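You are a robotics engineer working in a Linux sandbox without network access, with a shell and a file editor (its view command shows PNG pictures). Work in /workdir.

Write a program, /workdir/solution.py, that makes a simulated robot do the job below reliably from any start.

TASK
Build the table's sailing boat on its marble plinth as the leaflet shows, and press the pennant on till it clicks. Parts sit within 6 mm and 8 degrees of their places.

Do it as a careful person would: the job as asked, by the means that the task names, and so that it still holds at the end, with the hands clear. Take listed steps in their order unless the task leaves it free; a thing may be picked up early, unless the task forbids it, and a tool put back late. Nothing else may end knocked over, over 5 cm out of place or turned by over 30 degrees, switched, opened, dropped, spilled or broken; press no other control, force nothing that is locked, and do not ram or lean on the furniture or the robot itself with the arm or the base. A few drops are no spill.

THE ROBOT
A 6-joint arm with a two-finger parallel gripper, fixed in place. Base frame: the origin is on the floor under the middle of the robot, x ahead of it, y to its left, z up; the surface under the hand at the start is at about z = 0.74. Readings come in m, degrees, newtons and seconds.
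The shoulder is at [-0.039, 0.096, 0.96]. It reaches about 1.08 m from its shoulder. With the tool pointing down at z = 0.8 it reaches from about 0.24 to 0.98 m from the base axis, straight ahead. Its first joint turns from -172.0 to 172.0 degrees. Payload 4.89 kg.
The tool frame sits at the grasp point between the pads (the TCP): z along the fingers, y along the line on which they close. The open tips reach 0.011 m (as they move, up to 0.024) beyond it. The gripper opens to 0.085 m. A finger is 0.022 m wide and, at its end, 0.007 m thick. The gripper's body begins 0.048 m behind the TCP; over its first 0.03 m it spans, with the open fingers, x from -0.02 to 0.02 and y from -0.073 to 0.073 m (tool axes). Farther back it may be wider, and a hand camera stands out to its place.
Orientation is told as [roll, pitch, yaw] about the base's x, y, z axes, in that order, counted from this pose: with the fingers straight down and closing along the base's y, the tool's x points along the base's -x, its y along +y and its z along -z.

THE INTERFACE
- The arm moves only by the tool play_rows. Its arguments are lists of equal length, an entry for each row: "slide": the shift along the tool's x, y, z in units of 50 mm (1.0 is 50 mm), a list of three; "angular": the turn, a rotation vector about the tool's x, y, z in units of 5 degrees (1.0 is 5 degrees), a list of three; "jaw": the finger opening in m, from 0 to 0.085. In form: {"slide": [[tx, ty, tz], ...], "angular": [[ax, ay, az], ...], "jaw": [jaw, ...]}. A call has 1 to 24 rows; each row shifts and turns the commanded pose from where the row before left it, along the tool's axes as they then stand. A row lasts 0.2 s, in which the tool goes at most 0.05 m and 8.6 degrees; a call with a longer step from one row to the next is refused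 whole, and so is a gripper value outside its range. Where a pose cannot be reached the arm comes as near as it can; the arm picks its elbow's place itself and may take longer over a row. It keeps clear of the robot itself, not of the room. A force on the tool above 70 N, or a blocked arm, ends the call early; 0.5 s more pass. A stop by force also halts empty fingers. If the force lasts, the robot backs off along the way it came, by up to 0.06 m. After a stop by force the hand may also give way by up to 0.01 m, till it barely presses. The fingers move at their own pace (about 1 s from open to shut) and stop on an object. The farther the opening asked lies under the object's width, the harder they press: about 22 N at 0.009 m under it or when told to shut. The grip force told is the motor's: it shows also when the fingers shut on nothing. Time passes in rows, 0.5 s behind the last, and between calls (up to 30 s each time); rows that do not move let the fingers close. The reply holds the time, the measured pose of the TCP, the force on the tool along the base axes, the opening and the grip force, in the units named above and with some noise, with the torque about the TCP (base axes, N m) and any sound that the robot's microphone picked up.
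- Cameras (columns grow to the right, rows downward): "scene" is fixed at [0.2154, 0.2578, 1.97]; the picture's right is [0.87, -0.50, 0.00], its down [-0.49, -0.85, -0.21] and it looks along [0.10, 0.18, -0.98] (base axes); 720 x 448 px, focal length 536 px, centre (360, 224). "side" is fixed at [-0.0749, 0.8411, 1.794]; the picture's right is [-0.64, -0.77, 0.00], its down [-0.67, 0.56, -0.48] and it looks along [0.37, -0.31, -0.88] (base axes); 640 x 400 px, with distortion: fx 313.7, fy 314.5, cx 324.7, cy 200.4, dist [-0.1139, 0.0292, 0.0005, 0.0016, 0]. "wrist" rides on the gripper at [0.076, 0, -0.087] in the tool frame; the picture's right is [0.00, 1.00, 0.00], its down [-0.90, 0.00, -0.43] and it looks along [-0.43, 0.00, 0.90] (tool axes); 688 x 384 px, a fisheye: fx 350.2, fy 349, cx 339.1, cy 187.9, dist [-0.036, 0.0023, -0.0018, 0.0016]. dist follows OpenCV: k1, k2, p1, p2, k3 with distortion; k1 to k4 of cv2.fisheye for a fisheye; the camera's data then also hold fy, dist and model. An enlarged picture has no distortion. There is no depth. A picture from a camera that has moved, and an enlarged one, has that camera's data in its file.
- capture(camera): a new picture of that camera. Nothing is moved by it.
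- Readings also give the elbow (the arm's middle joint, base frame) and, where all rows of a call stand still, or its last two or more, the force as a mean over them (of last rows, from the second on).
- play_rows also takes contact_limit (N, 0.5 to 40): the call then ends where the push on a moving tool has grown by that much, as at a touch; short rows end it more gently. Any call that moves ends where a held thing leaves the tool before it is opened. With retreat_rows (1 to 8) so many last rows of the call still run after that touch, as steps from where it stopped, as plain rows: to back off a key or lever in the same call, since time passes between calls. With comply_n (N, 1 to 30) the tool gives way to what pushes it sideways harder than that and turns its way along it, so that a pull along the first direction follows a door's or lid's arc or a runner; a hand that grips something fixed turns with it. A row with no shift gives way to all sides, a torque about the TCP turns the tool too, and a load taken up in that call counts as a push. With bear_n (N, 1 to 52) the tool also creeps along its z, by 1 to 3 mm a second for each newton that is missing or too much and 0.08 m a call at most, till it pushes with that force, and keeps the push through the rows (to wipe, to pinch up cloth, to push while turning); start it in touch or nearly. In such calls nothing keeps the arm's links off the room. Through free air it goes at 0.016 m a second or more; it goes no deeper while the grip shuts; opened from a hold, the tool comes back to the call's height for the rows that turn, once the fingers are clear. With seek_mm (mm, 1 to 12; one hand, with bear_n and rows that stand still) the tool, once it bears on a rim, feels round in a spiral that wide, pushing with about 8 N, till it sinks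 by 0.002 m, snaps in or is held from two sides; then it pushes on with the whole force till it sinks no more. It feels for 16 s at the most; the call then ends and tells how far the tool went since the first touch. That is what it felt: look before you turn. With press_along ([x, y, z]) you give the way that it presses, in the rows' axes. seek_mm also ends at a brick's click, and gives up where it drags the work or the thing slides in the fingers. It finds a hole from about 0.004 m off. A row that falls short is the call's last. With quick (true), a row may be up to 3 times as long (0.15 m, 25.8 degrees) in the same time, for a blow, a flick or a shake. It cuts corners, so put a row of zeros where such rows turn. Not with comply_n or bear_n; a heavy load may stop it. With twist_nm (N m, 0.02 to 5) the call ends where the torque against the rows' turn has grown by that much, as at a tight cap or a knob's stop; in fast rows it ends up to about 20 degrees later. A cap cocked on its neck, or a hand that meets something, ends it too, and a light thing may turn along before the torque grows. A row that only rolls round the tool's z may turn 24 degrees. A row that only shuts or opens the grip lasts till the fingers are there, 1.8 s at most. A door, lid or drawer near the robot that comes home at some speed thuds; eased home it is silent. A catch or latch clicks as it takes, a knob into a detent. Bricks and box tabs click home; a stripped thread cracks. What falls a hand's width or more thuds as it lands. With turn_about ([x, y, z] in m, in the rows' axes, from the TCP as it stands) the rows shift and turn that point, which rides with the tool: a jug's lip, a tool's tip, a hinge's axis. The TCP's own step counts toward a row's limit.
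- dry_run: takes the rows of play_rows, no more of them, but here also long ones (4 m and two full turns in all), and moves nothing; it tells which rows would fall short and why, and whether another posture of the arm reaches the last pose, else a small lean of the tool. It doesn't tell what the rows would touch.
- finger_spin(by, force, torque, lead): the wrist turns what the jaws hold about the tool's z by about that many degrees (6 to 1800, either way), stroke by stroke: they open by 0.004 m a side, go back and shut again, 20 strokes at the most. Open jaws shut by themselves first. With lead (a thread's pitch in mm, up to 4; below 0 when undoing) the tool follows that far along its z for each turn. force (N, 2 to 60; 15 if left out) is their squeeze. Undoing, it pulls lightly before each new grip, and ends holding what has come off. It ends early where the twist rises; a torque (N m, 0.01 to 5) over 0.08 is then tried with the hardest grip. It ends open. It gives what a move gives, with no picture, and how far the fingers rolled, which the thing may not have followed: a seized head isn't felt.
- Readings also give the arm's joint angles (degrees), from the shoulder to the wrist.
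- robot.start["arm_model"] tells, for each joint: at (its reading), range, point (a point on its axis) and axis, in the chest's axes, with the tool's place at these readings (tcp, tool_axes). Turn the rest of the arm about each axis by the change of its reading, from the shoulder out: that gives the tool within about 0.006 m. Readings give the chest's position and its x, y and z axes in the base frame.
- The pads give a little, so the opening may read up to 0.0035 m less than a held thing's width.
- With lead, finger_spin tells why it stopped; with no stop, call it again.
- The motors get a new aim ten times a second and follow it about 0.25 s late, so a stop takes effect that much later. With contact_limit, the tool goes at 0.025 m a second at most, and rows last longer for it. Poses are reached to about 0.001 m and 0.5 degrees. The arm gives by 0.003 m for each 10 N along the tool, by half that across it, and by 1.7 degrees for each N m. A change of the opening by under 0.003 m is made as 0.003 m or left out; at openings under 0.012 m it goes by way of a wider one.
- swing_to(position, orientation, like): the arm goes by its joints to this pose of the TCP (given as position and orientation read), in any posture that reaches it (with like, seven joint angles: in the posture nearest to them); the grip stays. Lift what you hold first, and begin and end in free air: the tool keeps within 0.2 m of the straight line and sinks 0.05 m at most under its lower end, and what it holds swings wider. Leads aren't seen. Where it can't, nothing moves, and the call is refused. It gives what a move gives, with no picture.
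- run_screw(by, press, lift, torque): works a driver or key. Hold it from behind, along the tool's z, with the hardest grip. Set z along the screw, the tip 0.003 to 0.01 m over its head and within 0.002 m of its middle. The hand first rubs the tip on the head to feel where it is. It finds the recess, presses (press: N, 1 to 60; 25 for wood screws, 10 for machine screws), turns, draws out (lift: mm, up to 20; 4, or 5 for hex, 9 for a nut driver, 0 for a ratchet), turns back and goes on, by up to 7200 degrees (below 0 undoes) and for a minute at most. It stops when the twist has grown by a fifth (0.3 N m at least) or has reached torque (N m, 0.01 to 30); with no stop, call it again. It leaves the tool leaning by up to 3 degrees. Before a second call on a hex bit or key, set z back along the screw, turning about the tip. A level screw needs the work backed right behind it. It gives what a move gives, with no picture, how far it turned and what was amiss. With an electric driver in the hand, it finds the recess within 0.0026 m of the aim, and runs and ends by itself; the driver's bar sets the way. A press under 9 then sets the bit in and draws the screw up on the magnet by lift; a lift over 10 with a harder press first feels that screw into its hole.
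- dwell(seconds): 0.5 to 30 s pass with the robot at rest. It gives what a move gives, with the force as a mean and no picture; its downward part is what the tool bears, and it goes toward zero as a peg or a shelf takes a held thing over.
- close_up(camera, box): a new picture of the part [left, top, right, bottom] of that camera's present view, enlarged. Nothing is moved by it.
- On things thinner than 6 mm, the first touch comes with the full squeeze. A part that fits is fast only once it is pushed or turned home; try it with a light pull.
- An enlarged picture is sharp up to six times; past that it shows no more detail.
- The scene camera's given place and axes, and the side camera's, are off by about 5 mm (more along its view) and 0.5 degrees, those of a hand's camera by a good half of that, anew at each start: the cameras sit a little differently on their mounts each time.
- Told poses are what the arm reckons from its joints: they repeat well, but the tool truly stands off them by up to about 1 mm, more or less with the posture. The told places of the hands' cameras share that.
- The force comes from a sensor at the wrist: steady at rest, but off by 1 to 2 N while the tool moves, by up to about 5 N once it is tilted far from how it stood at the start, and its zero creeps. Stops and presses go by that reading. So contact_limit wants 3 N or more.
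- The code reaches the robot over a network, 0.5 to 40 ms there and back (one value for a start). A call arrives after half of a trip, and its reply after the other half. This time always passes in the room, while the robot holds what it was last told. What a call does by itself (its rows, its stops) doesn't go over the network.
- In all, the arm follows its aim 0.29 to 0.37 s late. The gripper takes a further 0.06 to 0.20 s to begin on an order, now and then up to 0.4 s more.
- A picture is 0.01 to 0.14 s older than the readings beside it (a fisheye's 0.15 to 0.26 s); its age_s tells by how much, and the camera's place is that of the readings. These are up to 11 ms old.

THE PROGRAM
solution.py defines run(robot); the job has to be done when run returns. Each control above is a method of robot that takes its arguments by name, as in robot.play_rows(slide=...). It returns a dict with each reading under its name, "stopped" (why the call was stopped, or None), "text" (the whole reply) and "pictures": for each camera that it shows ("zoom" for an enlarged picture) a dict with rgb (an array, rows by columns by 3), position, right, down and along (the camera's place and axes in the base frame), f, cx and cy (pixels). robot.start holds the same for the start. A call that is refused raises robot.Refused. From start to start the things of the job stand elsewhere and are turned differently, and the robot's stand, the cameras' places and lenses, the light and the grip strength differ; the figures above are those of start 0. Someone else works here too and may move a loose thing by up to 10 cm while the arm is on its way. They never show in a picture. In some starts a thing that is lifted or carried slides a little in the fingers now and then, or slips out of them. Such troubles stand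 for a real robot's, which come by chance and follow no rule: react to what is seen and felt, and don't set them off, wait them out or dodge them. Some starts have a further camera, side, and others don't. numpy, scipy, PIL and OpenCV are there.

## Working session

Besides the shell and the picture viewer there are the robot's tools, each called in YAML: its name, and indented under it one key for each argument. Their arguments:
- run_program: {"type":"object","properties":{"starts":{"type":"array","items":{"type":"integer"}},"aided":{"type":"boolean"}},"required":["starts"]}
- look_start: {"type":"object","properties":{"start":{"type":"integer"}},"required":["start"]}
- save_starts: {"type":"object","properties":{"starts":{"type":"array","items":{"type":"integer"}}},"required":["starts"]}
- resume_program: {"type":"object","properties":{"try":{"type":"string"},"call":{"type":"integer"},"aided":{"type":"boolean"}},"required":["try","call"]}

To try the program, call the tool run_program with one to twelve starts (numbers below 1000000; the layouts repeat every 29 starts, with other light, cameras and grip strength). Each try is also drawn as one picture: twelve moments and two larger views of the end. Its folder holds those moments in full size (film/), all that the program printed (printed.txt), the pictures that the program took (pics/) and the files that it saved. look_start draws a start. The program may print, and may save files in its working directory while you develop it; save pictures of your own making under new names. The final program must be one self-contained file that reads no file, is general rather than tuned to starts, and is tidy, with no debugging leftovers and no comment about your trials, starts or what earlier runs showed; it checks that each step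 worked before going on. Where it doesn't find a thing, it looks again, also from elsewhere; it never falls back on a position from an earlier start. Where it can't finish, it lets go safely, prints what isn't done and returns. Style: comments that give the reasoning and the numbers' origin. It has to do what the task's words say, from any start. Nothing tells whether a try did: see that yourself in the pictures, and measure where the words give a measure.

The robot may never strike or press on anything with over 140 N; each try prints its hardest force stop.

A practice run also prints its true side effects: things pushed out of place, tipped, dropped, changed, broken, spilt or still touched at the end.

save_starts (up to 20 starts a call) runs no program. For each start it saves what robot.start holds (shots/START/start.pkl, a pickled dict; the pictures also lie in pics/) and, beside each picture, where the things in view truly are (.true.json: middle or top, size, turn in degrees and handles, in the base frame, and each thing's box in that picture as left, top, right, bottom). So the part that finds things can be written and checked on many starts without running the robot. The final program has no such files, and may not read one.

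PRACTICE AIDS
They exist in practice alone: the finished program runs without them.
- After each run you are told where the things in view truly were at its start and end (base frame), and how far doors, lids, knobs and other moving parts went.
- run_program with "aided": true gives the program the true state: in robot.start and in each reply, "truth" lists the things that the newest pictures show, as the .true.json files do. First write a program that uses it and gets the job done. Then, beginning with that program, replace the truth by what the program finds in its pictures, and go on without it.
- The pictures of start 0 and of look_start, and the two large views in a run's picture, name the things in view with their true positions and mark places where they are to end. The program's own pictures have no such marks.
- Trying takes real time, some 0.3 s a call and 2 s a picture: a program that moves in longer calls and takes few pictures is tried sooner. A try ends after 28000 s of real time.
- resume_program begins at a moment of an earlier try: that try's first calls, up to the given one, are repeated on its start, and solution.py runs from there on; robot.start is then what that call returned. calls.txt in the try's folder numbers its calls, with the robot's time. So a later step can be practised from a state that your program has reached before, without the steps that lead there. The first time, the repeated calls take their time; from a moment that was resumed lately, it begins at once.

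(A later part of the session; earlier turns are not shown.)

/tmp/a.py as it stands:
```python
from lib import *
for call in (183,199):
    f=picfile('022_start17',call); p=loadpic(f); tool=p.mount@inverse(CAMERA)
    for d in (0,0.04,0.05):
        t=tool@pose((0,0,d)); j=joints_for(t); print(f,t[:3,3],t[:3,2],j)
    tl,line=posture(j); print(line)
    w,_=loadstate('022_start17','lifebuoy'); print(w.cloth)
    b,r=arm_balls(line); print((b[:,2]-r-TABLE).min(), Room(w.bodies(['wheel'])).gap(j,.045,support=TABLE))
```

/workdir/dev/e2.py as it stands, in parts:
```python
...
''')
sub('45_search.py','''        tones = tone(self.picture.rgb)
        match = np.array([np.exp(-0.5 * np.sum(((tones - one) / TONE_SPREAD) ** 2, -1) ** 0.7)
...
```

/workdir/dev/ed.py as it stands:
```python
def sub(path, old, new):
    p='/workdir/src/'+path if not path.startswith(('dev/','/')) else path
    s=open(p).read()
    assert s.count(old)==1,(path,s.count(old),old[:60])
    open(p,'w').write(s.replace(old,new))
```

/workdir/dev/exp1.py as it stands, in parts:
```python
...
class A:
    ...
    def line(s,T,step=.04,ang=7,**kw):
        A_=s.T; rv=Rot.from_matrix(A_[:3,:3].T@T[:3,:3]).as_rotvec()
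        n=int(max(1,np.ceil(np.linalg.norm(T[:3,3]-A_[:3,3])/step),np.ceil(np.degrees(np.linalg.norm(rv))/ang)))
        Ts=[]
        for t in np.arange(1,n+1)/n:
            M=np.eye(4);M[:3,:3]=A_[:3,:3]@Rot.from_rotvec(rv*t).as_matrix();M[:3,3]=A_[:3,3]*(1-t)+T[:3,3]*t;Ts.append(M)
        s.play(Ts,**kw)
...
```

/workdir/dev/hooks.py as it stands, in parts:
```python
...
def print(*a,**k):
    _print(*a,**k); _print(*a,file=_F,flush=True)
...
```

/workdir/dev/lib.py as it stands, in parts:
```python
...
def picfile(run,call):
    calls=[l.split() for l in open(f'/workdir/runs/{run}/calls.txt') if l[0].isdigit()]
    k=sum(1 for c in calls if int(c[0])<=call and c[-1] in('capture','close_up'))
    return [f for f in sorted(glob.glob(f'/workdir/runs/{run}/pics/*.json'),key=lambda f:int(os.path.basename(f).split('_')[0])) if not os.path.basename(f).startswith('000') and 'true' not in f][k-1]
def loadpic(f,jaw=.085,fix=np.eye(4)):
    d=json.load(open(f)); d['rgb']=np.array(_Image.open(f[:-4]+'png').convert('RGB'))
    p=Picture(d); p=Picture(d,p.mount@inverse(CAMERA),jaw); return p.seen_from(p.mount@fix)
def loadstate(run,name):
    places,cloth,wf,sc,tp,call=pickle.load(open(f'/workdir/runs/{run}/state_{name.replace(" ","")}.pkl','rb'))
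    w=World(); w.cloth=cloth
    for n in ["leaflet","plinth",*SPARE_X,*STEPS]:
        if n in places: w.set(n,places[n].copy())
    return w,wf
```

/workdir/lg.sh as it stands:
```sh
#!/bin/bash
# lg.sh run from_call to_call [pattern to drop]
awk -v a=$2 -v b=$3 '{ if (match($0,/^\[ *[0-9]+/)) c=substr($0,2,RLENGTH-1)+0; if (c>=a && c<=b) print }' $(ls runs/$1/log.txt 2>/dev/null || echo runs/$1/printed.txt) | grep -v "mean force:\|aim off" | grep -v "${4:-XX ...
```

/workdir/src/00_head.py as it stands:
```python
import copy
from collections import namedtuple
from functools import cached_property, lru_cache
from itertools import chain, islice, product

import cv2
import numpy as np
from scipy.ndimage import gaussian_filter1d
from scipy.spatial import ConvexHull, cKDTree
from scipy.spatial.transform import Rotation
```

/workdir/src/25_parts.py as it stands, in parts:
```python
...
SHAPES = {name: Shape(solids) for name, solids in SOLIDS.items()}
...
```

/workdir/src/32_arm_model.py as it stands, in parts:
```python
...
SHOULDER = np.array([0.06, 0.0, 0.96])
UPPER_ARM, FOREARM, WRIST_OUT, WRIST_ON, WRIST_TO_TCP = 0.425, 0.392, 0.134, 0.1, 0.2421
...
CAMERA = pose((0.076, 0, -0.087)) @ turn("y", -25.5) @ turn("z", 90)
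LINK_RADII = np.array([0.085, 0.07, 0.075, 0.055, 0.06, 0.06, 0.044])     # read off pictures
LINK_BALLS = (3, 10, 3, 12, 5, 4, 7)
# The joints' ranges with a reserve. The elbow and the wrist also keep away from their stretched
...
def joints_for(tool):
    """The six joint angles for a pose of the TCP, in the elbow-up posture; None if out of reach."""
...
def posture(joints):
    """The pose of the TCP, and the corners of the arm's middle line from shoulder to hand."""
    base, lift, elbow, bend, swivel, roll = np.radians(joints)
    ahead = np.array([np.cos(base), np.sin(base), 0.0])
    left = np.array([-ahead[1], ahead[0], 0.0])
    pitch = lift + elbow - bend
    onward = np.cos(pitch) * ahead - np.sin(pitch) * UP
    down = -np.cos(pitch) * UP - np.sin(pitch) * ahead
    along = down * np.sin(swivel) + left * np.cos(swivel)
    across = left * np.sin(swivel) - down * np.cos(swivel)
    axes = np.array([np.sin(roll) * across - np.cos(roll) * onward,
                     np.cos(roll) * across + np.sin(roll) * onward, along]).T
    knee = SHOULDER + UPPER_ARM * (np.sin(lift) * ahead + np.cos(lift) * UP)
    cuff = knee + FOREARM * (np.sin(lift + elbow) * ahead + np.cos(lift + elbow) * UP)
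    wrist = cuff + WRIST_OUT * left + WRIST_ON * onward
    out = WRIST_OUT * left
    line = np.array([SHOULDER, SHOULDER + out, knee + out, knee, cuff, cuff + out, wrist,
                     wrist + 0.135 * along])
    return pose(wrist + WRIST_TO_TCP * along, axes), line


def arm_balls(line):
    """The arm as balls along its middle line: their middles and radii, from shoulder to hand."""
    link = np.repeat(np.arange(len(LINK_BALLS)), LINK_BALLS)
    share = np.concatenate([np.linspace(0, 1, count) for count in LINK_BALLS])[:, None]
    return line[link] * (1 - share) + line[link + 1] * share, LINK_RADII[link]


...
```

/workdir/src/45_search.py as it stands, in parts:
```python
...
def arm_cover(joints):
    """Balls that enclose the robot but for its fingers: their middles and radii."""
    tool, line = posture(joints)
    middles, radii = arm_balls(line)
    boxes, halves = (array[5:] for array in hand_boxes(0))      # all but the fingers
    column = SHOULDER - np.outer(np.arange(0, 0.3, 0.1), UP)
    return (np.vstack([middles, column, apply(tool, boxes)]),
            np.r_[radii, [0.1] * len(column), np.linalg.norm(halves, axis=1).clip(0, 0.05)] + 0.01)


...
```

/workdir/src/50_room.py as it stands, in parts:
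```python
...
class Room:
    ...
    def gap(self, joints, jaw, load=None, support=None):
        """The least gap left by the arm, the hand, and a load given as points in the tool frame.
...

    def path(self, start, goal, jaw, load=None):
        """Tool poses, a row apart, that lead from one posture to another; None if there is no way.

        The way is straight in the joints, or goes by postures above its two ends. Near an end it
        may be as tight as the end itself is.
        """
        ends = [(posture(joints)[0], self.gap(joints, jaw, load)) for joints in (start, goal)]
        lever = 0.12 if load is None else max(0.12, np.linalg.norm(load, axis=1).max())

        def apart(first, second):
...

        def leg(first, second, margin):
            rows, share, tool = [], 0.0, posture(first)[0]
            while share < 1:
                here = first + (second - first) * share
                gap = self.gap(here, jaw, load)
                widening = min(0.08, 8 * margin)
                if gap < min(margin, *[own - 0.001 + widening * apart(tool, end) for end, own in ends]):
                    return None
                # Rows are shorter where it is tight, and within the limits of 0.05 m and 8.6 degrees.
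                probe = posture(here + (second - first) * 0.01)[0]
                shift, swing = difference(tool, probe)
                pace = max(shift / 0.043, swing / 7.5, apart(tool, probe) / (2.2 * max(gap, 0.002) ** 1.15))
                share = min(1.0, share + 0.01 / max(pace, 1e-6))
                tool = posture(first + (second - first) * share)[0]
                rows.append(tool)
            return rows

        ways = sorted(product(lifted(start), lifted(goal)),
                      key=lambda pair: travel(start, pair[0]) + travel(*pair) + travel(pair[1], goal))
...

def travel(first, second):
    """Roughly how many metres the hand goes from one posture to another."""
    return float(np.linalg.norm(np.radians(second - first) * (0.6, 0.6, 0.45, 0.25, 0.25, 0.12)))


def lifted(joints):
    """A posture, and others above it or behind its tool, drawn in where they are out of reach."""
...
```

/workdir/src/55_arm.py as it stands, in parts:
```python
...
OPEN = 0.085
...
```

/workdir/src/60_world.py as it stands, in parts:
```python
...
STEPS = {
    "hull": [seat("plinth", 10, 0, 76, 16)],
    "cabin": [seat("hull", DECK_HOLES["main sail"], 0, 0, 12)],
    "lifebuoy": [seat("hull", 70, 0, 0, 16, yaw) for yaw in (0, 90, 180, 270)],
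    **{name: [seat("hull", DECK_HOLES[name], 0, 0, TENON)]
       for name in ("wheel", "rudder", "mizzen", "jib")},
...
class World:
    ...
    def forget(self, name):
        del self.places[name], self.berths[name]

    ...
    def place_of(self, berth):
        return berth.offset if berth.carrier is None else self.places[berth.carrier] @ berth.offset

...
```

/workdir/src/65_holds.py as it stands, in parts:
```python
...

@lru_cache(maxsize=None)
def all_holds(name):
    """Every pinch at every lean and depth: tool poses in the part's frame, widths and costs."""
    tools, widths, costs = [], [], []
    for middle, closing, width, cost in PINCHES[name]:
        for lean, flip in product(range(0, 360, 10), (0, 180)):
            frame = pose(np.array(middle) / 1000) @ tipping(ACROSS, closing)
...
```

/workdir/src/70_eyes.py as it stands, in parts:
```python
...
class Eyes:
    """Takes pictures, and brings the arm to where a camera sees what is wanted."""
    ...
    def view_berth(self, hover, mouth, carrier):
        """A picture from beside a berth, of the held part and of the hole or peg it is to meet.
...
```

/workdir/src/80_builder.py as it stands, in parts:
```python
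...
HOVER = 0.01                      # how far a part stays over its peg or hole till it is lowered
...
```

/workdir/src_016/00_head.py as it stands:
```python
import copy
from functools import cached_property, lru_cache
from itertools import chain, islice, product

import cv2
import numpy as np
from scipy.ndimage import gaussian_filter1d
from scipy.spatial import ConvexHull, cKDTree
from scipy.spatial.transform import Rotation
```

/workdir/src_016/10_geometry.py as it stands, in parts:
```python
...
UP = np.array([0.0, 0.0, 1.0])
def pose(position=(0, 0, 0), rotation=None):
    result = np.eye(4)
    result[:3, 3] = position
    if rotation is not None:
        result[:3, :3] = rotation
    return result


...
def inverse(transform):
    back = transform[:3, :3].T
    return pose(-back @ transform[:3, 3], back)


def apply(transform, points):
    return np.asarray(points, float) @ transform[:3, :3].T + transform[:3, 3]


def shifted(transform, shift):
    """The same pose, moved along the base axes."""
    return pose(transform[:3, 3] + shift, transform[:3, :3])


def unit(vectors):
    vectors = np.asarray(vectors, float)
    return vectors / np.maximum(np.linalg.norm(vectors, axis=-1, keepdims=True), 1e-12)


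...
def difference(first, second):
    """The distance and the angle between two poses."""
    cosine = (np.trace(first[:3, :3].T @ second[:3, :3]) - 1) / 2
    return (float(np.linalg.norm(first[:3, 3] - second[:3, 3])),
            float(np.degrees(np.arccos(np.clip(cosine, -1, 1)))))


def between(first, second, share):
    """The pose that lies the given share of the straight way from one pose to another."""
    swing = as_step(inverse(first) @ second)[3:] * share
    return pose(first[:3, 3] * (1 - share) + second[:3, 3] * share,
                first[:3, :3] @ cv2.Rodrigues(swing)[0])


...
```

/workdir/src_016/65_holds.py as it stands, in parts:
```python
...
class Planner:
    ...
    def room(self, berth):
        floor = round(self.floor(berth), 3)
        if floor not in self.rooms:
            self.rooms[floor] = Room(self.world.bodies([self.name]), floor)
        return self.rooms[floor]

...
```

```bash
cd /workdir/dev; cat > /tmp/e1.py <<'EOF'
from ed import sub
sub('32_arm_model.py','''"""The pose of the TCP, and the corners of the arm's middle line from shoulder to hand."""''','''"""The pose of the TCP, and the two ends of each link's middle line, from shoulder to hand."""''')
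sub('32_arm_model.py','''    line = np.array([SHOULDER, SHOULDER + out, knee + out, knee, cuff, cuff + out, wrist,
                     wrist + 0.135 * along])
    return pose(wrist + WRIST_TO_TCP * along, axes), line


def arm_balls(line):
    """The arm as balls along its middle line: their middles and radii, from shoulder to hand."""''','''    links = np.array([(SHOULDER, SHOULDER + out), (SHOULDER + out, knee + out), (knee + out, knee),
                      (knee, cuff), (cuff - CAP * left, cuff + out), (cuff + out - CAP * onward, wrist),
                      (wrist - CAP * along, wrist + 0.135 * along)])
    return pose(wrist + WRIST_TO_TCP * along, axes), links


def arm_balls(links):
    """The arm as balls along its links: their middles and radii, from shoulder to hand."""''')
sub('32_arm_model.py','return line[link] * (1 - share) + line[link + 1] * share, LINK_RADII[link]','return links[link, 0] * (1 - share) + links[link, 1] * share, LINK_RADII[link]')
sub('32_arm_model.py','LINK_BALLS = (3, 10, 3, 12, 5, 4, 7)','''LINK_BALLS = (3, 10, 3, 12, 6, 5, 9)
CAP = 0.04        # the wrist's three motor housings stand out backward from their joints''')
sub('50_room.py','''        tool, line = posture(joints)
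        balls, radii = arm_balls(line)''','''        tool, links = posture(joints)
        balls, radii = arm_balls(links)''')
sub('45_search.py','''    tool, line = posture(joints)
    middles, radii = arm_balls(line)''','''    tool, links = posture(joints)
    middles, radii = arm_balls(links)''')
EOF
PYTHONPATH=.:$PYTHONPATH python /tmp/e1.py; PYTHONPATH=.:$PYTHONPATH python /tmp/a.py | grep -v "^ *\["; grep -n "posture(" ../src/*.py
cat > /tmp/b.py <<'EOF'
from lib import *
w,wf=loadstate('021_start3','lifebuoy')
tools,widths,_=all_holds('wheel')
idx=[i for i in range(len(tools)) if np.allclose(tools[i][:3,3]*1000,[-8,-6.12,38.27],atol=.02) and np.allclose(tools[i][:3,2],[0,.38,-.92],atol=.01)]
src=w.places['wheel']; w.forget('wheel')
p=loadpic(picfile('021_start3',229)); t0=p.mount@inverse(CAMERA)
i=min(idx,key=lambda i:difference(src@tools[i],t0)[1]); hold=tools[i]
tool=src@hold; tool[:3,3]=[.170,.5345,.8207]
class A: pass
class FakeArm(Arm):
    def __init__(s): s.part='wheel'; s.hold=hold; s.jaw=0; s.aim=tool
    tool=property(lambda s:tool); joints=property(lambda s:joints_for(tool)); width=property(lambda s:.0316)
    def play(s,rows,**k): print('rows',len(rows)); raise SystemExit
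    def go(s,room,target,opening=OPEN):
        g=joints_for(target); print('start',s.joints,room.gap(s.joints,.0316,s.load),'goal',g,target[:3,3],room.gap(g,.0316,s.load))
        for j in lifted(s.joints): print(' s',j,posture(j)[0][:3,3],room.gap(j,.0316,s.load))
        for j in lifted(g): print(' g',j,posture(j)[0][:3,3],room.gap(j,.0316,s.load))
        r=room.path(s.joints,g,.0316,s.load); print(r and len(r)); raise SystemExit
e=Eyes.__new__(Eyes); e.arm=FakeArm(); e.world=w
b=STEPS['wheel'][0]; hover=shifted(w.place_of(b)@hold,(b.entry+HOVER)*UP)
mouth=apply(w.place_of(b),SHAPES['wheel'].cloud); pts=apply(w.places['hull'],SHAPES['hull'].cloud); mouth=pts[cKDTree(mouth).query(pts)[0]<.008]
e.view_berth(hover,mouth,'hull')
EOF
PYTHONPATH=.:$PYTHONPATH python /tmp/b.py
```

```text
/workdir/runs/022_start17/pics/210_zoom.json [0.032 0.648 0.788] [-0.33   0.803 -0.496] [ 66.366  52.037 122.469 225.084  51.396 152.816]
/workdir/runs/022_start17/pics/210_zoom.json [0.019 0.68  0.768] [-0.33   0.803 -0.496] [ 69.445  55.948 116.059 224.057  53.8   155.239]
/workdir/runs/022_start17/pics/210_zoom.json [0.016 0.688 0.764] [-0.33   0.803 -0.496] [ 70.157  56.914 114.422 223.702  54.363 155.778]






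-0.027195074033949718 -0.027195074033949662
/workdir/runs/022_start17/pics/227_zoom.json [0.028 0.658 0.804] [-0.247  0.597 -0.763] [ 71.804  37.725 119.378 189.807  65.075 -33.003]
/workdir/runs/022_start17/pics/227_zoom.json [0.018 0.682 0.774] [-0.247  0.597 -0.763] [ 73.666  43.579 114.792 191.783  66.091 -31.289]
/workdir/runs/022_start17/pics/227_zoom.json [0.016 0.688 0.766] [-0.247  0.597 -0.763] [ 74.107  44.998 113.577 192.15   66.334 -30.887]






0.06389980493059477 0.014665461380361622
../src/32_arm_model.py:42:def posture(joints):
../src/45_search.py:154:    tool, links = posture(joints)
../src/50_room.py:43:        tool, links = posture(joints)
../src/50_room.py:66:        ends = [(posture(joints)[0], self.gap(joints, jaw, load)) for joints in (start, goal)]
../src/50_room.py:74:            rows, share, tool = [], 0.0, posture(first)[0]
../src/50_room.py:82:                probe = posture(here + (second - first) * 0.01)[0]
../src/50_room.py:86:                tool = posture(first + (second - first) * share)[0]
../src/50_room.py:115:    tool = posture(joints)[0]
../src/70_eyes.py:72:        return [posture([base, *FOLDED, np.clip(now[5], -160, 160)])[0]
start [ 59.959  22.249 115.787 136.78   80.885  -6.737] 0.0031922551356256008 goal [ 52.117  22.513 111.897 152.639  76.522  54.678] [0.285 0.599 0.886] 0.020216215719372224
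 s [ 59.959  22.249 115.787 136.78   80.885  -6.737] [0.17  0.534 0.821] 0.0031922551356256008
 s [ 59.959  18.045 113.939 130.727  80.885  -6.737] [0.17  0.534 0.861] 0.002605143330991268
 s [ 59.959  13.538 110.835 123.116  80.885  -6.737] [0.17  0.534 0.911] 0.005903519086539745
 s [ 59.959   8.713 105.091 112.548  80.885  -6.737] [0.17  0.534 0.981] 0.033188313245773315
 s [59.959  5.076 95.427 99.246 80.885 -6.737] [0.17  0.534 1.071] 0.04
 s [ 58.572  14.266 111.779 124.566  80.918  -8.142] [0.182 0.53  0.9  ] 0.01325538507848978
 s [ 55.691   6.025 129.473 133.561  81.004 -11.058] [0.15  0.437 0.861] 0.03899473729729652
 s [ 64.156   9.994 105.019 115.014  90.     -2.44 ] [0.17  0.534 0.971] 0.0319315604865551
 s [64.156  5.066 87.937 93.003 90.    -2.44 ] [0.17  0.534 1.121] 0.04
 g [ 52.117  22.513 111.897 152.639  76.522  54.678] [0.285 0.599 0.886] 0.020216215719372224
 g [ 52.117  18.69  109.861 146.779  76.522  54.678] [0.285 0.599 0.926] 0.04
 g [ 52.117  14.633 106.543 139.404  76.522  54.678] [0.285 0.599 0.976] 0.04
 g [ 52.117  10.372 100.516 129.116  76.522  54.678] [0.285 0.599 1.046] 0.04
 g [ 52.117   7.352  90.45  116.03   76.522  54.678] [0.285 0.599 1.136] 0.04
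 g [ 50.027  12.319 112.214 142.273  75.877  52.632] [0.285 0.569 0.96 ] 0.04
 g [ 48.23    6.426 125.613 149.339  75.336  50.863] [0.25  0.506 0.926] 0.04
 g [ 57.338  19.646  82.459 102.105  90.     57.728] [0.285 0.599 1.036] 0.04
 g [57.338 19.218 60.98  80.198 90.    57.728] [0.285 0.599 1.186] 0.04
None
```

```bash
cd /workdir/dev; cat > /tmp/e1.py <<'EOF'
from ed import sub
sub('50_room.py','''    def path(self, start, goal, jaw, load=None):
''','''    def ways_out(self, joints, jaw, load):
        """Runs of postures that lead from one up into the open; from a tight spot, also sideways."""
        runs = [[joints, one] for one in lifted(joints)]
        if self.gap(joints, jaw, load) < 0.008:
            aside = joints
            for _ in range(6):        # steps of 3 mm cannot jump over a sail
                near = [joints_for(shifted(posture(aside)[0], 0.003 * unit(way)))
                        for way in product((0, -1, 1), repeat=3)]
                aside = max((one for one in near if one is not None), default=aside,
                            key=lambda one: self.gap(one, jaw, load))
            runs += [[joints, aside, one] for one in lifted(aside)]
        return runs

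    def path(self, start, goal, jaw, load=None):
''')
sub('50_room.py','''        def leg(first, second, margin):
            rows, share, tool = [], 0.0, posture(first)[0]
            while share < 1:
''','''        @lru_cache(maxsize=None)
        def leg(pair, margin):
            first, second = np.array(pair)
            rows, share, tool = [], 0.0, posture(first)[0]
            while share < 1 and pair[0] != pair[1]:
''')
s=open('/workdir/src/50_room.py').read()
a=s.index("            return rows\n\n        ways = sorted"); b=s.index("def travel(")
s=s[:a]+'''            return rows + rows[-1:]       # a rest keeps the corner sharp

        ways = [out + back[::-1] for out, back in
                product(self.ways_out(start, jaw, load), self.ways_out(goal, jaw, load))]
        ways.sort(key=lambda way: sum(map(travel, way, way[1:])))
        for margin, way in product((0.025, 0.012, 0.005, 0.002), ways):
            pairs = [(tuple(first), tuple(second)) for first, second in zip(way, way[1:])]
            if all(leg(pair, margin) is not None for pair in (pairs[-1], *pairs)):
                return [row for pair in pairs for row in leg(pair, margin)][:-1] or [ends[1][0]]
        return None


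'''+s[b:]
open('/workdir/src/50_room.py','w').write(s)
EOF
PYTHONPATH=.:$PYTHONPATH python /tmp/e1.py; sed -i 's/r=room.path(s.joints,g,.0316,s.load); print(r and len(r));/t=time.time(); r=room.path(s.joints,g,.0316,s.load); print(time.time()-t); [print(x[:3,3],room.gap(joints_for(x),.0316,s.load)) for x in r];/' /tmp/b.py; PYTHONPATH=.:$PYTHONPATH python /tmp/b.py | grep -v "^ [sg] "
```

```text
start [ 59.959  22.249 115.787 136.78   80.885  -6.737] 0.0031922551356256008 goal [ 52.117  22.513 111.897 152.639  76.522  54.678] [0.285 0.599 0.886] 0.020216215719372224
1.4137272834777832Traceback (most recent call last):
  File "/tmp/b.py", line 22, in <module>
    e.view_berth(hover,mouth,'hull')
    ~~~~~~~~~~~~^^^^^^^^^^^^^^^^^^^^
  File "/workdir/src/70_eyes.py", line 161, in view_berth
    self.move([(up + out, shifted(hover, out * turn("z", yaw)[:3, 0] + up * UP))
    ~~~~~~~~~^^^^^^^^^^^^^^^^^^^^^^^^^^^^^^^^^^^^^^^^^^^^^^^^^^^^^^^^^^^^^^^^^^^
               for up, out, yaw in product((0, 0.02, 0.05, 0.1, 0.16), (0.03, 0.05, 0.08, 0.12),
               ^^^^^^^^^^^^^^^^^^^^^^^^^^^^^^^^^^^^^^^^^^^^^^^^^^^^^^^^^^^^^^^^^^^^^^^^^^^^^^^^^
                                           range(0, 360, 30))], unclear, 0.012)
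                                           ^^^^^^^^^^^^^^^^^^^^^^^^^^^^^^^^^^^^
  File "/workdir/src/70_eyes.py", line 113, in move
    arm.go(room, best[0])
    ~~~~~~^^^^^^^^^^^^^^^
  File "/tmp/b.py", line 18, in go
    t=time.time(); r=room.path(s.joints,g,.0316,s.load); print(time.time()-t); [print(x[:3,3],room.gap(joints_for(x),.0316,s.load)) for x in r]; raise SystemExit
                                                                                                                                             ^
TypeError: 'NoneType' object is not iterable
```

```bash
cd /workdir/dev; python - <<'EOF'
s=open('/tmp/b.py').read()
s=s.replace("t=time.time();","""
        runs=room.ways_out(s.joints,.0316,s.load)
        for run in runs:
            print([ (posture(j)[0][:3,3], round(room.gap(j,.0316,s.load),4)) for j in run[1:]], [round(room.gap(run[-2]+(run[-1]-run[-2])*k,.0316,s.load)*1000,1) for k in np.linspace(0,1,14)])
        t=time.time();""")
open('/tmp/b.py','w').write(s)
EOF
PYTHONPATH=.:$PYTHONPATH python /tmp/b.py 2>&1| grep -v "^ [sg] " | sed 's/np.float64//g; s/array//g' | head -22
```

```text
start [ 59.959  22.249 115.787 136.78   80.885  -6.737] 0.0031922551356256008 goal [ 52.117  22.513 111.897 152.639  76.522  54.678] [0.285 0.599 0.886] 0.020216215719372224
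[(([0.17 , 0.534, 0.821]), 0.0032)] [3.2, 3.2, 3.2, 3.2, 3.2, 3.2, 3.2, 3.2, 3.2, 3.2, 3.2, 3.2, 3.2, 3.2]
[(([0.17 , 0.534, 0.861]), 0.0026)] [3.2, 3.0, 2.8, 2.7, 2.6, 2.5, 2.4, 2.4, 2.4, 2.4, 2.4, 2.4, 2.5, 2.6]
[(([0.17 , 0.534, 0.911]), 0.0059)] [3.2, 2.4, 1.8, 1.2, 0.7, 0.4, 0.2, 0.2, 0.3, 2.8, 3.2, 4.9, 5.3, 5.9]
[(([0.17 , 0.534, 0.981]), 0.0332)] [3.2, 0.9, -1.1, -2.0, -2.0, -2.0, -0.6, 2.6, 4.3, 7.0, 15.9, 24.1, 28.4, 33.2]
[(([0.17 , 0.534, 1.071]), 0.04)] [3.2, -2.0, -2.0, -2.0, -0.8, 3.3, 8.2, 18.6, 25.5, 34.6, 40.0, 40.0, 40.0, 40.0]
[(([0.182, 0.53 , 0.9  ]), 0.0133)] [3.2, 2.7, 2.2, 1.8, 1.6, 1.5, 1.4, 1.7, 2.3, 2.9, 4.7, 7.2, 9.2, 13.3]
[(([0.15 , 0.437, 0.861]), 0.039)] [3.2, -2.0, -2.0, -2.0, -2.0, -2.0, -2.0, -2.0, 0.2, 8.0, 15.7, 23.4, 31.2, 39.0]
[(([0.17 , 0.534, 0.971]), 0.0319)] [3.2, 1.1, -0.7, -2.0, -2.0, -2.0, -1.7, 0.6, 1.3, 3.2, 5.3, 14.0, 22.5, 31.9]
[(([0.17 , 0.534, 1.121]), 0.04)] [3.2, -2.0, -2.0, -2.0, 2.1, 4.9, 16.2, 27.3, 39.6, 40.0, 40.0, 40.0, 40.0, 40.0]
[(([0.17 , 0.534, 0.815]), 0.0033), (([0.17 , 0.534, 0.815]), 0.0033)] [3.3, 3.3, 3.3, 3.3, 3.3, 3.3, 3.3, 3.3, 3.3, 3.3, 3.3, 3.3, 3.3, 3.3]
[(([0.17 , 0.534, 0.815]), 0.0033), (([0.17 , 0.534, 0.855]), 0.0027)] [3.3, 3.1, 2.9, 2.8, 2.7, 2.6, 2.5, 2.5, 2.5, 2.5, 2.5, 2.5, 2.6, 2.7]
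[(([0.17 , 0.534, 0.815]), 0.0033), (([0.17 , 0.534, 0.905]), 0.0059)] [3.3, 2.5, 1.8, 1.3, 0.8, 0.5, 0.3, 0.2, 0.3, 0.6, 3.1, 3.8, 5.3, 5.9]
[(([0.17 , 0.534, 0.815]), 0.0033), (([0.17 , 0.534, 0.975]), 0.0309)] [3.3, 1.0, -0.9, -2.0, -2.0, -2.0, -2.0, 2.5, 2.9, 5.2, 11.8, 20.1, 27.0, 30.9]
[(([0.17 , 0.534, 0.815]), 0.0033), (([0.17 , 0.534, 1.065]), 0.04)] [3.3, -2.0, -2.0, -2.0, -2.0, 3.2, 6.1, 15.0, 23.7, 31.0, 40.0, 40.0, 40.0, 40.0]
[(([0.17 , 0.534, 0.815]), 0.0033), (([0.182, 0.53 , 0.894]), 0.0102)] [3.3, 2.7, 2.3, 1.9, 1.7, 1.6, 1.5, 1.7, 2.3, 3.0, 3.7, 5.5, 8.2, 10.2]
[(([0.17 , 0.534, 0.815]), 0.0033), (([0.15 , 0.437, 0.855]), 0.039)] [3.3, -2.0, -2.0, -2.0, -2.0, -2.0, -2.0, -2.0, -0.3, 7.3, 15.1, 23.2, 31.2, 39.0]
[(([0.17 , 0.534, 0.815]), 0.0033), (([0.17 , 0.534, 0.965]), 0.0276)] [3.3, 1.2, -0.6, -2.0, -2.0, -2.0, -2.0, -1.7, 1.1, 1.3, 4.0, 9.0, 18.9, 27.6]
[(([0.17 , 0.534, 0.815]), 0.0033), (([0.17 , 0.534, 1.115]), 0.04)] [3.3, -2.0, -2.0, -2.0, 1.9, 4.5, 13.0, 24.8, 35.5, 40.0, 40.0, 40.0, 40.0, 40.0]
1.8832616806030273
Traceback (most recent call last):
  File "/tmp/b.py", line 26, in <module>
```

```bash
cd /workdir/dev; cat > /tmp/e1.py <<'EOF'
s=open('/workdir/src/50_room.py').read()
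a=s.index("    def ways_out("); b=s.index("def travel(")
s=s[:a]+'''    def ways_out(self, joints, jaw, load):
        """Runs of postures that lead from one up into the open; from a tight spot, also sideways."""
        runs = [[joints, one] for one in lifted(joints)]
        if self.gap(joints, jaw, load) < 0.008:
            aside = joints
            for _ in range(6):        # steps of 3 mm cannot jump over a sail
                near = [joints_for(shifted(posture(aside)[0], 0.003 * unit(way)))
                        for way in product((0, -1, 1), repeat=3)]
                aside = max((one for one in near if one is not None), default=aside,
                            key=lambda one: self.gap(one, jaw, load))
            runs += [[joints, aside, one] for one in lifted(aside)]
        return [list(map(tuple, run)) for run in runs]

    def path(self, start, goal, jaw, load=None):
        """Tool poses, a row apart, that lead from one posture to another; None if there is no way.

        The hand leaves each end along straight lines, and in between the joints turn evenly.
        Near an end the way may be as tight as the end itself is.
        """
        ends = [(posture(joints)[0], self.gap(joints, jaw, load)) for joints in (start, goal)]
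        lever = 0.12 if load is None else max(0.12, np.linalg.norm(load, axis=1).max())

        def apart(first, second):
            shift, swing = difference(first, second)
            return shift + np.radians(swing) * lever

        @lru_cache(maxsize=None)
        def leg(first, second, straight, margin):
            corners = posture(first)[0], posture(second)[0]

            def pose_at(share):
                if straight:
                    return between(*corners, share)
                return posture(first + np.subtract(second, first) * share)[0]

            rows, share, tool, joints = [], 0.0, corners[0], first
            while share < 1 and first != second:
                gap = self.gap(joints, jaw, load)
                widening = min(0.08, 8 * margin)
                if gap < min(margin, *[own - 0.001 + widening * apart(tool, end) for end, own in ends]):
                    return None
                # Rows are shorter where it is tight, and within the limits of 0.05 m and 8.6 degrees.
                probe = pose_at(share + 0.01)
                shift, swing = difference(tool, probe)
                pace = max(shift / 0.043, swing / 7.5, apart(tool, probe) / (2.2 * max(gap, 0.002) ** 1.15))
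                share = min(1.0, share + 0.01 / max(pace, 1e-6))
                tool = pose_at(share)
                joints = joints_for(tool) if straight else first + np.subtract(second, first) * share
                if joints is None:
                    return None
                rows.append(tool)
            return rows + rows[-1:]       # a rest keeps the corner sharp

        ways = []
        for out, back in product(self.ways_out(start, jaw, load), self.ways_out(goal, jaw, load)):
            pairs = pairwise(out + back[::-1])
            ways.append([(*pair, number != len(out)) for number, pair in enumerate(pairs, 1)])
        ways.sort(key=lambda way: sum(travel(first, second) for first, second, _ in way))
        for margin, way in product((0.025, 0.012, 0.005, 0.002), ways):
            if all(leg(*one, margin) is not None for one in (way[-1], *way)):
                return [row for one in way for row in leg(*one, margin)][:-1] or [ends[1][0]]
        return None


'''+s[b:]
s=s.replace("np.radians(second - first)","np.radians(np.subtract(second, first))")
open('/workdir/src/50_room.py','w').write(s)
from ed import sub
sub('00_head.py','import chain, islice, product','import chain, islice, pairwise, product')
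EOF
PYTHONPATH=.:$PYTHONPATH python /tmp/e1.py; python - <<'EOF'
s=open('/tmp/b.py').read()
s=s.replace("for run in runs:","for run in []:")
open('/tmp/b.py','w').write(s)
EOF
PYTHONPATH=.:$PYTHONPATH python /tmp/b.py 2>&1| grep -v "^ [sg] " | awk 'NR<4 || NR%4==0'
```

```text
start [ 59.959  22.249 115.787 136.78   80.885  -6.737] 0.0031922551356256008 goal [ 52.117  22.513 111.897 152.639  76.522  54.678] [0.285 0.599 0.886] 0.020216215719372224
2.3270928859710693
[0.17  0.534 0.824] 0.00319223278388381
[0.171 0.534 0.827] 0.003192267708480358
[0.173 0.533 0.838] 0.003192235577851534
[0.174 0.533 0.85 ] 0.003266097839921713
[0.176 0.532 0.862] 0.0033621381521224975
[0.178 0.531 0.875] 0.0042228161841630935
[0.182 0.53  0.9  ] 0.01325538507848978
[0.2   0.545 0.896] 0.01774767632782459
[0.239 0.573 0.889] 0.04
[0.284 0.599 0.886] 0.020621243672188417
```

```bash
cd /workdir; ./lg.sh 022_start19 104 142 "presence"; echo; ./lg.sh 022_start19 205 250 "presence"
```

```text
[106   184]    fit#72 cabin q=0.89 d=0.18 moved [-0.12 -0.27  0.43] [ 0.34 -0.03  0.07] err [-0.48 -0.79  0.18]
[106   184]   measure -> True
[106   184] DONE cabin [-0.12 -0.27  0.43] [ 0.34 -0.03  0.07] cpu 35 pics 22
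[106   184] build lifebuoy
[106   184]  refresh
[107   184]  pick lifebuoy
[107   184]   route
[107   184]   route -> hull w 0.036 tcp [ 0.35  0.09 26.29] z [ 0.17  0.04 -0.98] 3.0s
[110   192]   fit#73 lifebuoy q=0.96 d=0.02 moved [-0.18 -0.39  0.88] [-0.33  1.06 -0.06] err [0.78 0.45 1.47]
[110   192]   grasp 0.036
[112   196]    . 8 5 [279.  901.1 779.3] F [-0.4, 0.5, 0.4] w 0.0484 
[113   198]    . 7 5 [278.5 902.8 767.7] F [-0.5, 0.4, 0.1] w 0.0484 
[118   202]    feel [-0.14  0.27 -0.53] [278.2 901.8 768. ] 0.0484
[119   204]   grasp -> the grip failed
[121   208]   relocate lifebuoy
[121   208]    measure lifebuoy 0.008
[127   217]     fit#74 lifebuoy q=0.00 d=0.98 moved [0. 0. 0.] [0. 0. 0.] err [-31.22 -60.55   1.47]
[127   217]    measure -> False
[127   217]    identify lifebuoy
[130   219]     fit#75 lifebuoy q=0.00 d=0.97 moved [0. 0. 0.] [0. 0. 0.] err [  4.81 -67.07   0.17]
[130   219]     fit#76 lifebuoy q=0.00 d=0.97 moved [0. 0. 0.] [0. 0. 0.] err [  1.53 -67.59   0.17]
[130   219]     fit#77 lifebuoy q=0.00 d=0.97 moved [0. 0. 0.] [0. 0. 0.] err [ -1.05 -66.83   0.17]
[130   219]     fit#78 lifebuoy q=0.00 d=0.97 moved [0. 0. 0.] [0. 0. 0.] err [  1.53 -67.59   0.17]
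[130   219]     fit#79 lifebuoy q=0.00 d=0.97 moved [0. 0. 0.] [0. 0. 0.] err [ -0.68 -66.19   0.17]
[133   225]     fit#80 lifebuoy q=0.03 d=0.95 moved [-0.54 -0.24  0.52] [ 1.21 -1.02 -2.59] err [-27.63 -29.08  43.43]
[133   225]     fit#81 lifebuoy q=0.02 d=0.96 moved [-0.18 -1.04 -0.65] [ 1.14  3.97 -2.81] err [-28.86 -29.51  40.96]
[133   225]     fit#82 lifebuoy q=0.03 d=0.94 moved [-1.02  0.3  -0.22] [-1.26  1.83 -5.17] err [-25.41 -29.53  44.54]
[133   225]     fit#83 lifebuoy q=0.02 d=0.95 moved [ 1.24 -1.62  0.44] [-0.74 -0.39  2.95] err [-30.71 -28.21  39.63]
[133   225]     fit#84 lifebuoy q=0.07 d=0.91 moved [-0.41 -0.46  2.39] [5.15 3.72 3.35] err [-24.6  -31.35  43.98]
[133   225]    identify -> False
[133   225]    find lifebuoy
[136   233]     identify lifebuoy
[139   239]      fit#85 lifebuoy q=0.93 d=0.04 moved [ 0.65 -0.15  0.55] [ 0.62  0.63 -0.51] err [1.11 0.46 0.71]
[139   239]      fit#86 lifebuoy q=0.94 d=0.03 moved [-0.14 -0.59  0.51] [ 0.76 -0.57 -0.44] err [1.11 0.51 0.68]
[139   239]      fit#87 lifebuoy q=0.93 d=0.04 moved [0.14 0.61 0.51] [-0.68  0.56 -0.47] err [1.11 0.5  0.68]
[139   239]      fit#88 lifebuoy q=0.92 d=0.05 moved [-0.59  0.14  0.49] [-0.55 -0.66 -0.43] err [1.1  0.52 0.66]
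[139   239]      fit#89 lifebuoy q=0.40 d=0.62 moved [-0.18  0.21  0.18] [-1.2  -0.87 -1.03] err [1.01 0.76 0.35]
[139   239]     identify -> True
Trying again, as the grip failed at the lifebuoy.
[139   239]  refresh
[140   239]   measure wheel

[206   338]   . 24 4 [375.9 556.3 874.3] F [1.1, -0.2, -1.4] w 0.0312 TOUCH 5
[207   340]   . 24 7 [375.6 556.8 874.1] F [0.7, 0.0, -1.9] w 0.0312 TOUCH 5
[213   346]   . 24 4 [375.5 558.2 874.8] F [1.1, 0.5, -1.6] w 0.0312 TOUCH 6
[214   348]   . 24 7 [375.4 558.5 874.8] F [1.3, 0.4, -0.7] w 0.0312 TOUCH 5
[220   353]   . 24 4 [373.4 558.  874.8] F [1.0, 0.3, -1.7] w 0.0312 TOUCH 5
[221   355]   . 24 7 [373.3 558.3 874.7] F [1.1, 0.0, -1.3] w 0.0312 TOUCH 5
[227   361]   . 24 4 [374.  556.2 874.9] F [1.5, -0.1, -0.8] w 0.0308 TOUCH 5
[228   362]   . 24 7 [373.8 556.5 874.8] F [1.3, -0.1, -1.3] w 0.0308 TOUCH 5
[230   364]  lower -> False
[230   364]  study
[234   371]   fit#98 wheel q=0.95 d=0.06 moved [ 0.06 -1.5  -0.17] [-5.71 -0.89  1.35] err [ 0.21 -0.25  0.57]
[234   371]  study -> True
[234   371]  take_aim 0.6
[237   376]   fit#99 wheel q=0.84 d=0.15 moved [-0.09 -2.44 -0.74] [-5.8   0.96  0.62] err [ 0.96 -0.22  1.22]
[237   376]   fit#100 hull q=0.84 d=0.25 moved [-0.    0.11  0.01] [ 0.   -0.01  0.03] err [ 0.8  -1.87 -0.76]
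[237   376]  take_aim -> True
[237   376]  lower
[243   383]   . 24 4 [374.8 556.5 875.3] F [1.2, 0.2, -1.4] w 0.0308 TOUCH 6
[244   385]   . 24 7 [374.6 556.7 875.2] F [0.8, 0.4, -1.1] w 0.0308 TOUCH 5
[250   391]   . 24 4 [375.9 556.9 875.3] F [0.7, -0.2, -0.9] w 0.0308 TOUCH 6
```

```bash
cd /workdir; ./lg.sh 021_start14 402 452 "presence"; echo; ./lg.sh 022_start18 288 335 "presence"
```

```text
[405   612]   . 21 4 [ 439.3  555.7 1021.3] F [0.2, -0.1, 0.6] w 0.0152 TOUCH 8
[406   614]   . 16 7 [ 439.4  555.9 1021.3] F [0.2, 0.0, 0.8] w 0.0152 TOUCH 6
[412   621]   . 21 4 [ 438.8  557.6 1021.1] F [0.4, 0.4, 0.3] w 0.0152 TOUCH 8
[413   622]   . 16 7 [ 439.   557.5 1021.1] F [0.3, 0.5, 1.0] w 0.0152 TOUCH 6
[416   626]   . 21 4 [ 437.6  558.2 1021.2] F [-0.1, 0.3, 0.5] w 0.0152 TOUCH 8
[417   628]   . 16 7 [ 437.8  558.4 1021.2] F [-0.4, 0.6, 0.9] w 0.0152 TOUCH 6
[423   635]   . 21 4 [ 437.9  556.3 1021.4] F [0.5, 0.2, 0.3] w 0.0152 TOUCH 8
[424   637]   . 16 7 [ 438.   556.4 1021.4] F [-0.2, 0.1, 0.9] w 0.0152 TOUCH 6
[426   639]  lower -> False
[426   639]  study
[431   651]   fit#119 pennant q=0.94 d=0.14 moved [-0.47  0.24 -0.48] [-0.13  0.57 -0.09] err [-0.52 -0.35  0.34]
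[431   651]  study -> True
[431   651]  take_aim 0.6
[435   661]   fit#120 pennant q=0.94 d=0.10 moved [ 0.17 -0.09  0.26] [ 0.02 -0.28  0.09] err [-0.12 -0.31 -0.2 ]
[435   661]   fit#121 main sail q=0.95 d=0.11 moved [-0.16 -0.12  0.71] [-0.25 -0.42  0.03] err [-1.34  0.28  1.95]
[435   661]  take_aim -> True
[435   661]  lower
[441   668]   . 21 4 [ 438.9  559.2 1021.1] F [-0.3, 0.3, 0.5] w 0.0152 TOUCH 10
[442   670]   . 15 7 [ 439.1  559.4 1021.1] F [-0.1, 0.0, 0.6] w 0.0152 TOUCH 6
[448   679]   . 20 4 [ 439.9  558.1 1009.4] F [0.0, 0.4, 0.7] w 0.0152 TOUCH 20
[448   679]  lower -> True
[448   679]  release
[450   682]   measure pennant

[289   489]    . 8 5 [754.6 439.4 811.8] F [0.0, -0.3, 0.6] w 0.0196 
[290   491]    . 7 5 [752.7 440.5 800.4] F [0.1, -0.4, 0.8] w 0.0196 
[295   495]    feel [-0.09  0.12  0.02] [751.8 438.7 801.2] 0.0196
[298   499]   feel [ 0.01 -0.03 -0.02] [752.  438.8 808.7] 0.008
[300   502]   feel [-0.26 -0.11  0.01] [752.7 438.7 842.1] 0.008
[300   502]  take_aim 0.35
[303   505]   fit#102 jib q=0.72 d=0.09 moved [ 0.64 -0.05 -0.21] [ 0.03 -0.63  0.77] err [ 5.   -5.67  2.53]
[303   505]   fit#103 hull q=0.60 d=0.38 moved [-1.04 -0.47 -0.63] [-0.   -0.   -0.16] err [ 0.18 -0.16 -0.79]
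[303   505]  take_aim -> True
[303   505]  lower
[309   515]   . 24 4 [550.  446.  857.6] F [0.0, 0.4, 1.3] w 0.008 TOUCH 16
[310   517]   . 16 7 [550.  446.  856.7] F [0.8, -0.7, 3.1] w 0.008 TOUCH 7
[312   520]  lower -> False
[312   520]  study
[316   528]   fit#104 jib q=0.34 d=0.63 moved [-0.7   0.6   1.02] [ 1.03 -2.53  6.87] err [-2.15 -1.37  5.32]
[316   528]   fit#105 jib q=0.32 d=0.65 moved [-1.16  0.41  1.17] [ 0.58 -2.53  6.28] err [-1.67 -1.21  5.3 ]
[316   528]   fit#106 jib q=0.31 d=0.66 moved [0.53 0.52 6.03] [ 0.82 -2.88  2.36] err [-2.63  0.03  1.59]
[316   528]   fit#107 jib q=0.23 d=0.75 moved [ 3.06 -0.01  0.84] [-0.8  -2.76  0.23] err [ 2.03  0.96 -0.15]
[316   528]   fit#108 jib q=0.16 d=0.81 moved [1.56 0.87 4.89] [ 0.55 -4.19  3.19] err [-8.23 -6.4   2.98]
[316   528]   fit#109 jib q=0.14 d=0.83 moved [ 2.34  0.44 -0.37] [ 0.74 -8.12  1.8 ] err [-3.62 -3.92  2.99]
[316   528]   fit#110 jib q=0.10 d=0.87 moved [3.16 0.59 1.06] [ 1.25 -3.66 -0.24] err [-9.36 -4.06  0.49]
[316   528]   fit#111 jib q=0.14 d=0.83 moved [ 2.99  0.64 -0.58] [ 0.51 -7.55 -1.85] err [ 1.72  0.5  -0.56]
[316   528]   fit#112 jib q=0.14 d=0.86 moved [-2.11  0.63 -0.78] [0.52 0.72 1.99] err [-13.41 -11.67   3.49]
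[316   528]   fit#113 jib q=0.70 d=0.27 moved [-3.59 -0.15  2.18] [-0.99  2.14  0.27] err [ 1.73 -0.23  0.28]
[316   528]   fit#114 jib q=0.51 d=0.67 moved [-1.79  0.28  4.18] [-0.31  2.29  0.17] err [-1.7   3.33 -2.22]
[316   528]   fit#115 jib q=0.70 d=0.28 moved [ 3.48 -0.33  2.06] [-1.26  2.06  0.23] err [ 2.52  1.08 -0.29]
[316   528]   fit#116 jib q=0.19 d=0.89 moved [-1.91  0.82 -1.53] [0.95 2.49 1.98] err [-10.84  -0.7   -0.95]
[316   528]   fit#117 jib q=0.02 d=0.93 moved [-0.65  0.28 -0.56] [ 1.08 -0.2   0.02] err [ -9.93 -17.19   7.2 ]
[316   528]   fit#118 jib q=0.06 d=0.90 moved [2.95 0.37 0.11] [ 0.98 -1.89  0.25] err [-15.11 -11.78   2.91]
[316   528]   fit#119 jib q=0.06 d=0.91 moved [ 0.28 -0.39 -1.16] [-1.18 -0.81  1.03] err [ -4.55 -10.81   4.23]
[316   528]   fit#120 jib q=0.10 d=0.91 moved [0.28 0.54 0.99] [ 0.33 -1.24  1.98] err [-17.68 -19.74   6.15]
[316   528]   fit#121 jib q=0.06 d=0.92 moved [ 1.13  0.64 -0.34] [1.26 0.55 1.08] err [-2.06  7.95 -2.59]
[316   528]   fit#122 jib q=0.10 d=0.92 moved [-3.37  0.31 -0.23] [-0.33  1.66  0.28] err [-2.71 15.57 -8.6 ]
[316   528]   fit#123 jib q=0.08 d=0.90 moved [-1.3   0.46  1.23] [1.15 0.47 0.05] err [ 6.3  15.4  -4.38]
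[316   528]   fit#124 jib q=0.04 d=0.94 moved [0.04 0.41 0.45] [0.46 0.49 1.58] err [-8.92  6.63 -4.36]
[316   528]   fit#125 jib q=0.05 d=0.89 moved [-1.72  0.56 -0.88] [ 1.59  0.37 -0.87] err [-17.34 -26.07   9.24]
[316   528]   fit#126 jib q=0.20 d=0.92 moved [-0.02 -0.02  0.38] [ 0.46  0.04 -2.85] err [-21.63 -22.01   4.11]
[316   528]   fit#127 jib q=0.00 d=0.94 moved [0. 0. 0.] [-0. -0.  0.] err [-12.77 -20.99   7.26]
[316   528]   fit#128 jib q=0.07 d=0.92 moved [0.71 0.54 0.33] [-0.33 -1.2   2.78] err [-26.27 -28.42   7.64]
[316   528]   fit#129 jib q=0.09 d=0.93 moved [-0.25 -0.05 -0.08] [-0.93  0.86  0.22] err [ -1.72  18.41 -10.08]
[316   528]   fit#130 jib q=0.09 d=0.94 moved [ 0.75  0.07 -0.85] [-0.78 -0.13  0.02] err [ -6.29  24.68 -14.6 ]
[316   528]   fit#131 jib q=0.08 d=0.93 moved [-1.14  0.86  0.29] [ 0.52  0.13 -2.39] err [  4.67  25.81 -12.69]
[316   528]   fit#132 jib q=0.10 d=0.92 moved [ 0.31 -0.2  -0.43] [-0.94 -0.98  0.75] err [-10.72  18.31 -12.17]
[316   528]   fit#133 jib q=0.00 d=0.91 moved [ 0.05 -0.02  0.02] [-0.08 -0.01  0.11] err [-35.44 -37.53   8.85]
[316   528]   fit#134 jib q=0.04 d=0.89 moved [0.49 0.18 0.19] [ 0.95 -0.22 -1.69] err [-39.11 -31.56   4.78]
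[316   528]   fit#135 jib q=0.00 d=0.91 moved [-0.01  0.   -0.  ] [ 0.  0. -0.] err [-29.77 -31.26   7.4 ]
[316   528]   fit#136 jib q=0.00 d=0.94 moved [ 0.29 -0.01  0.12] [-0.24 -0.03  0.31] err [-43.86 -39.37   7.22]
[316   528]   fit#137 jib q=0.09 d=0.94 moved [ 0.28 -0.11  2.38] [-1.1   1.    0.42] err [ -7.02  33.48 -19.15]
[316   528]   fit#138 jib q=0.07 d=0.95 moved [0.25 0.1  0.28] [-0.84  0.01  0.11] err [-13.    40.02 -24.25]
[316   528]   fit#139 jib q=0.07 d=0.93 moved [-0.18  0.01  2.15] [-0.75  0.33  0.23] err [ -2.01  40.77 -21.13]
[316   528]   fit#140 jib q=0.08 d=0.95 moved [-0.07 -0.26  0.14] [-1.18  0.43  0.53] err [-17.74  32.25 -21.53]
[316   528]  study -> True
[316   528]  take_aim 0.6
[319   536]   fit#141 jib q=0.74 d=0.04 moved [ 0.49 -0.09 -0.48] [-0.06 -0.54  0.52] err [ 0.61 -0.   -0.15]
[319   536]   fit#142 hull q=0.85 d=0.22 moved [1.09 1.02 0.38] [ 0.    0.   -0.13] err [ 1.67 -0.23 -0.41]
[319   536]  take_aim -> True
[319   536]  lower
[324   546]   . 24 4 [553.7 442.6 845.6] F [-0.7, -0.1, 4.4] w 0.008 
[325   547]   . 3 4 [554.7 442.2 844. ] F [0.8, -1.6, 7.2] w 0.008 
[325   547]  lower -> True
[325   547]  release
[327   551]   measure jib
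[330   555]    fit#143 jib q=0.27 d=0.72 moved [-1.01 -0.28  0.16] [-2.1  -0.71  1.29] err [ 2.51 -0.57 -0.21]
[330   555]    fit#144 jib q=0.41 d=0.75 moved [-0.17  0.69  4.29] [-0.07 -1.5   1.88] err [ 1.48 -1.63  8.54]
[330   555]    fit#145 jib q=0.47 d=0.66 moved [-0.55  0.32  1.45] [ 0.59 -1.69  0.84] err [ 0.7  -1.57 10.59]
[330   555]    fit#146 jib q=0.91 d=0.11 moved [-0.3   0.41  5.95] [ 0.44 -1.84  0.5 ] err [ 1.06 -1.35  0.01]
[330   555]   measure -> True
[330   555] DONE jib [-0.3   0.41  0.95] [ 0.44 -1.84  0.5 ] cpu 65 pics 58
[330   555] build main sail
[330   555]  refresh
[331   555]  pick main sail
[331   555]   route
[331   555]   route -> hull w 0.011 tcp [ -0.   0. 170.] z [ 0.  0. -1.] 0.3s
[334   560]   fit#147 main sail q=0.84 d=0.00 moved [ 0.06 -0.3   0.26] [0.12 0.04 0.16] err [ 1.58 -0.65  0.55]
[334   560]   grasp 0.011
```

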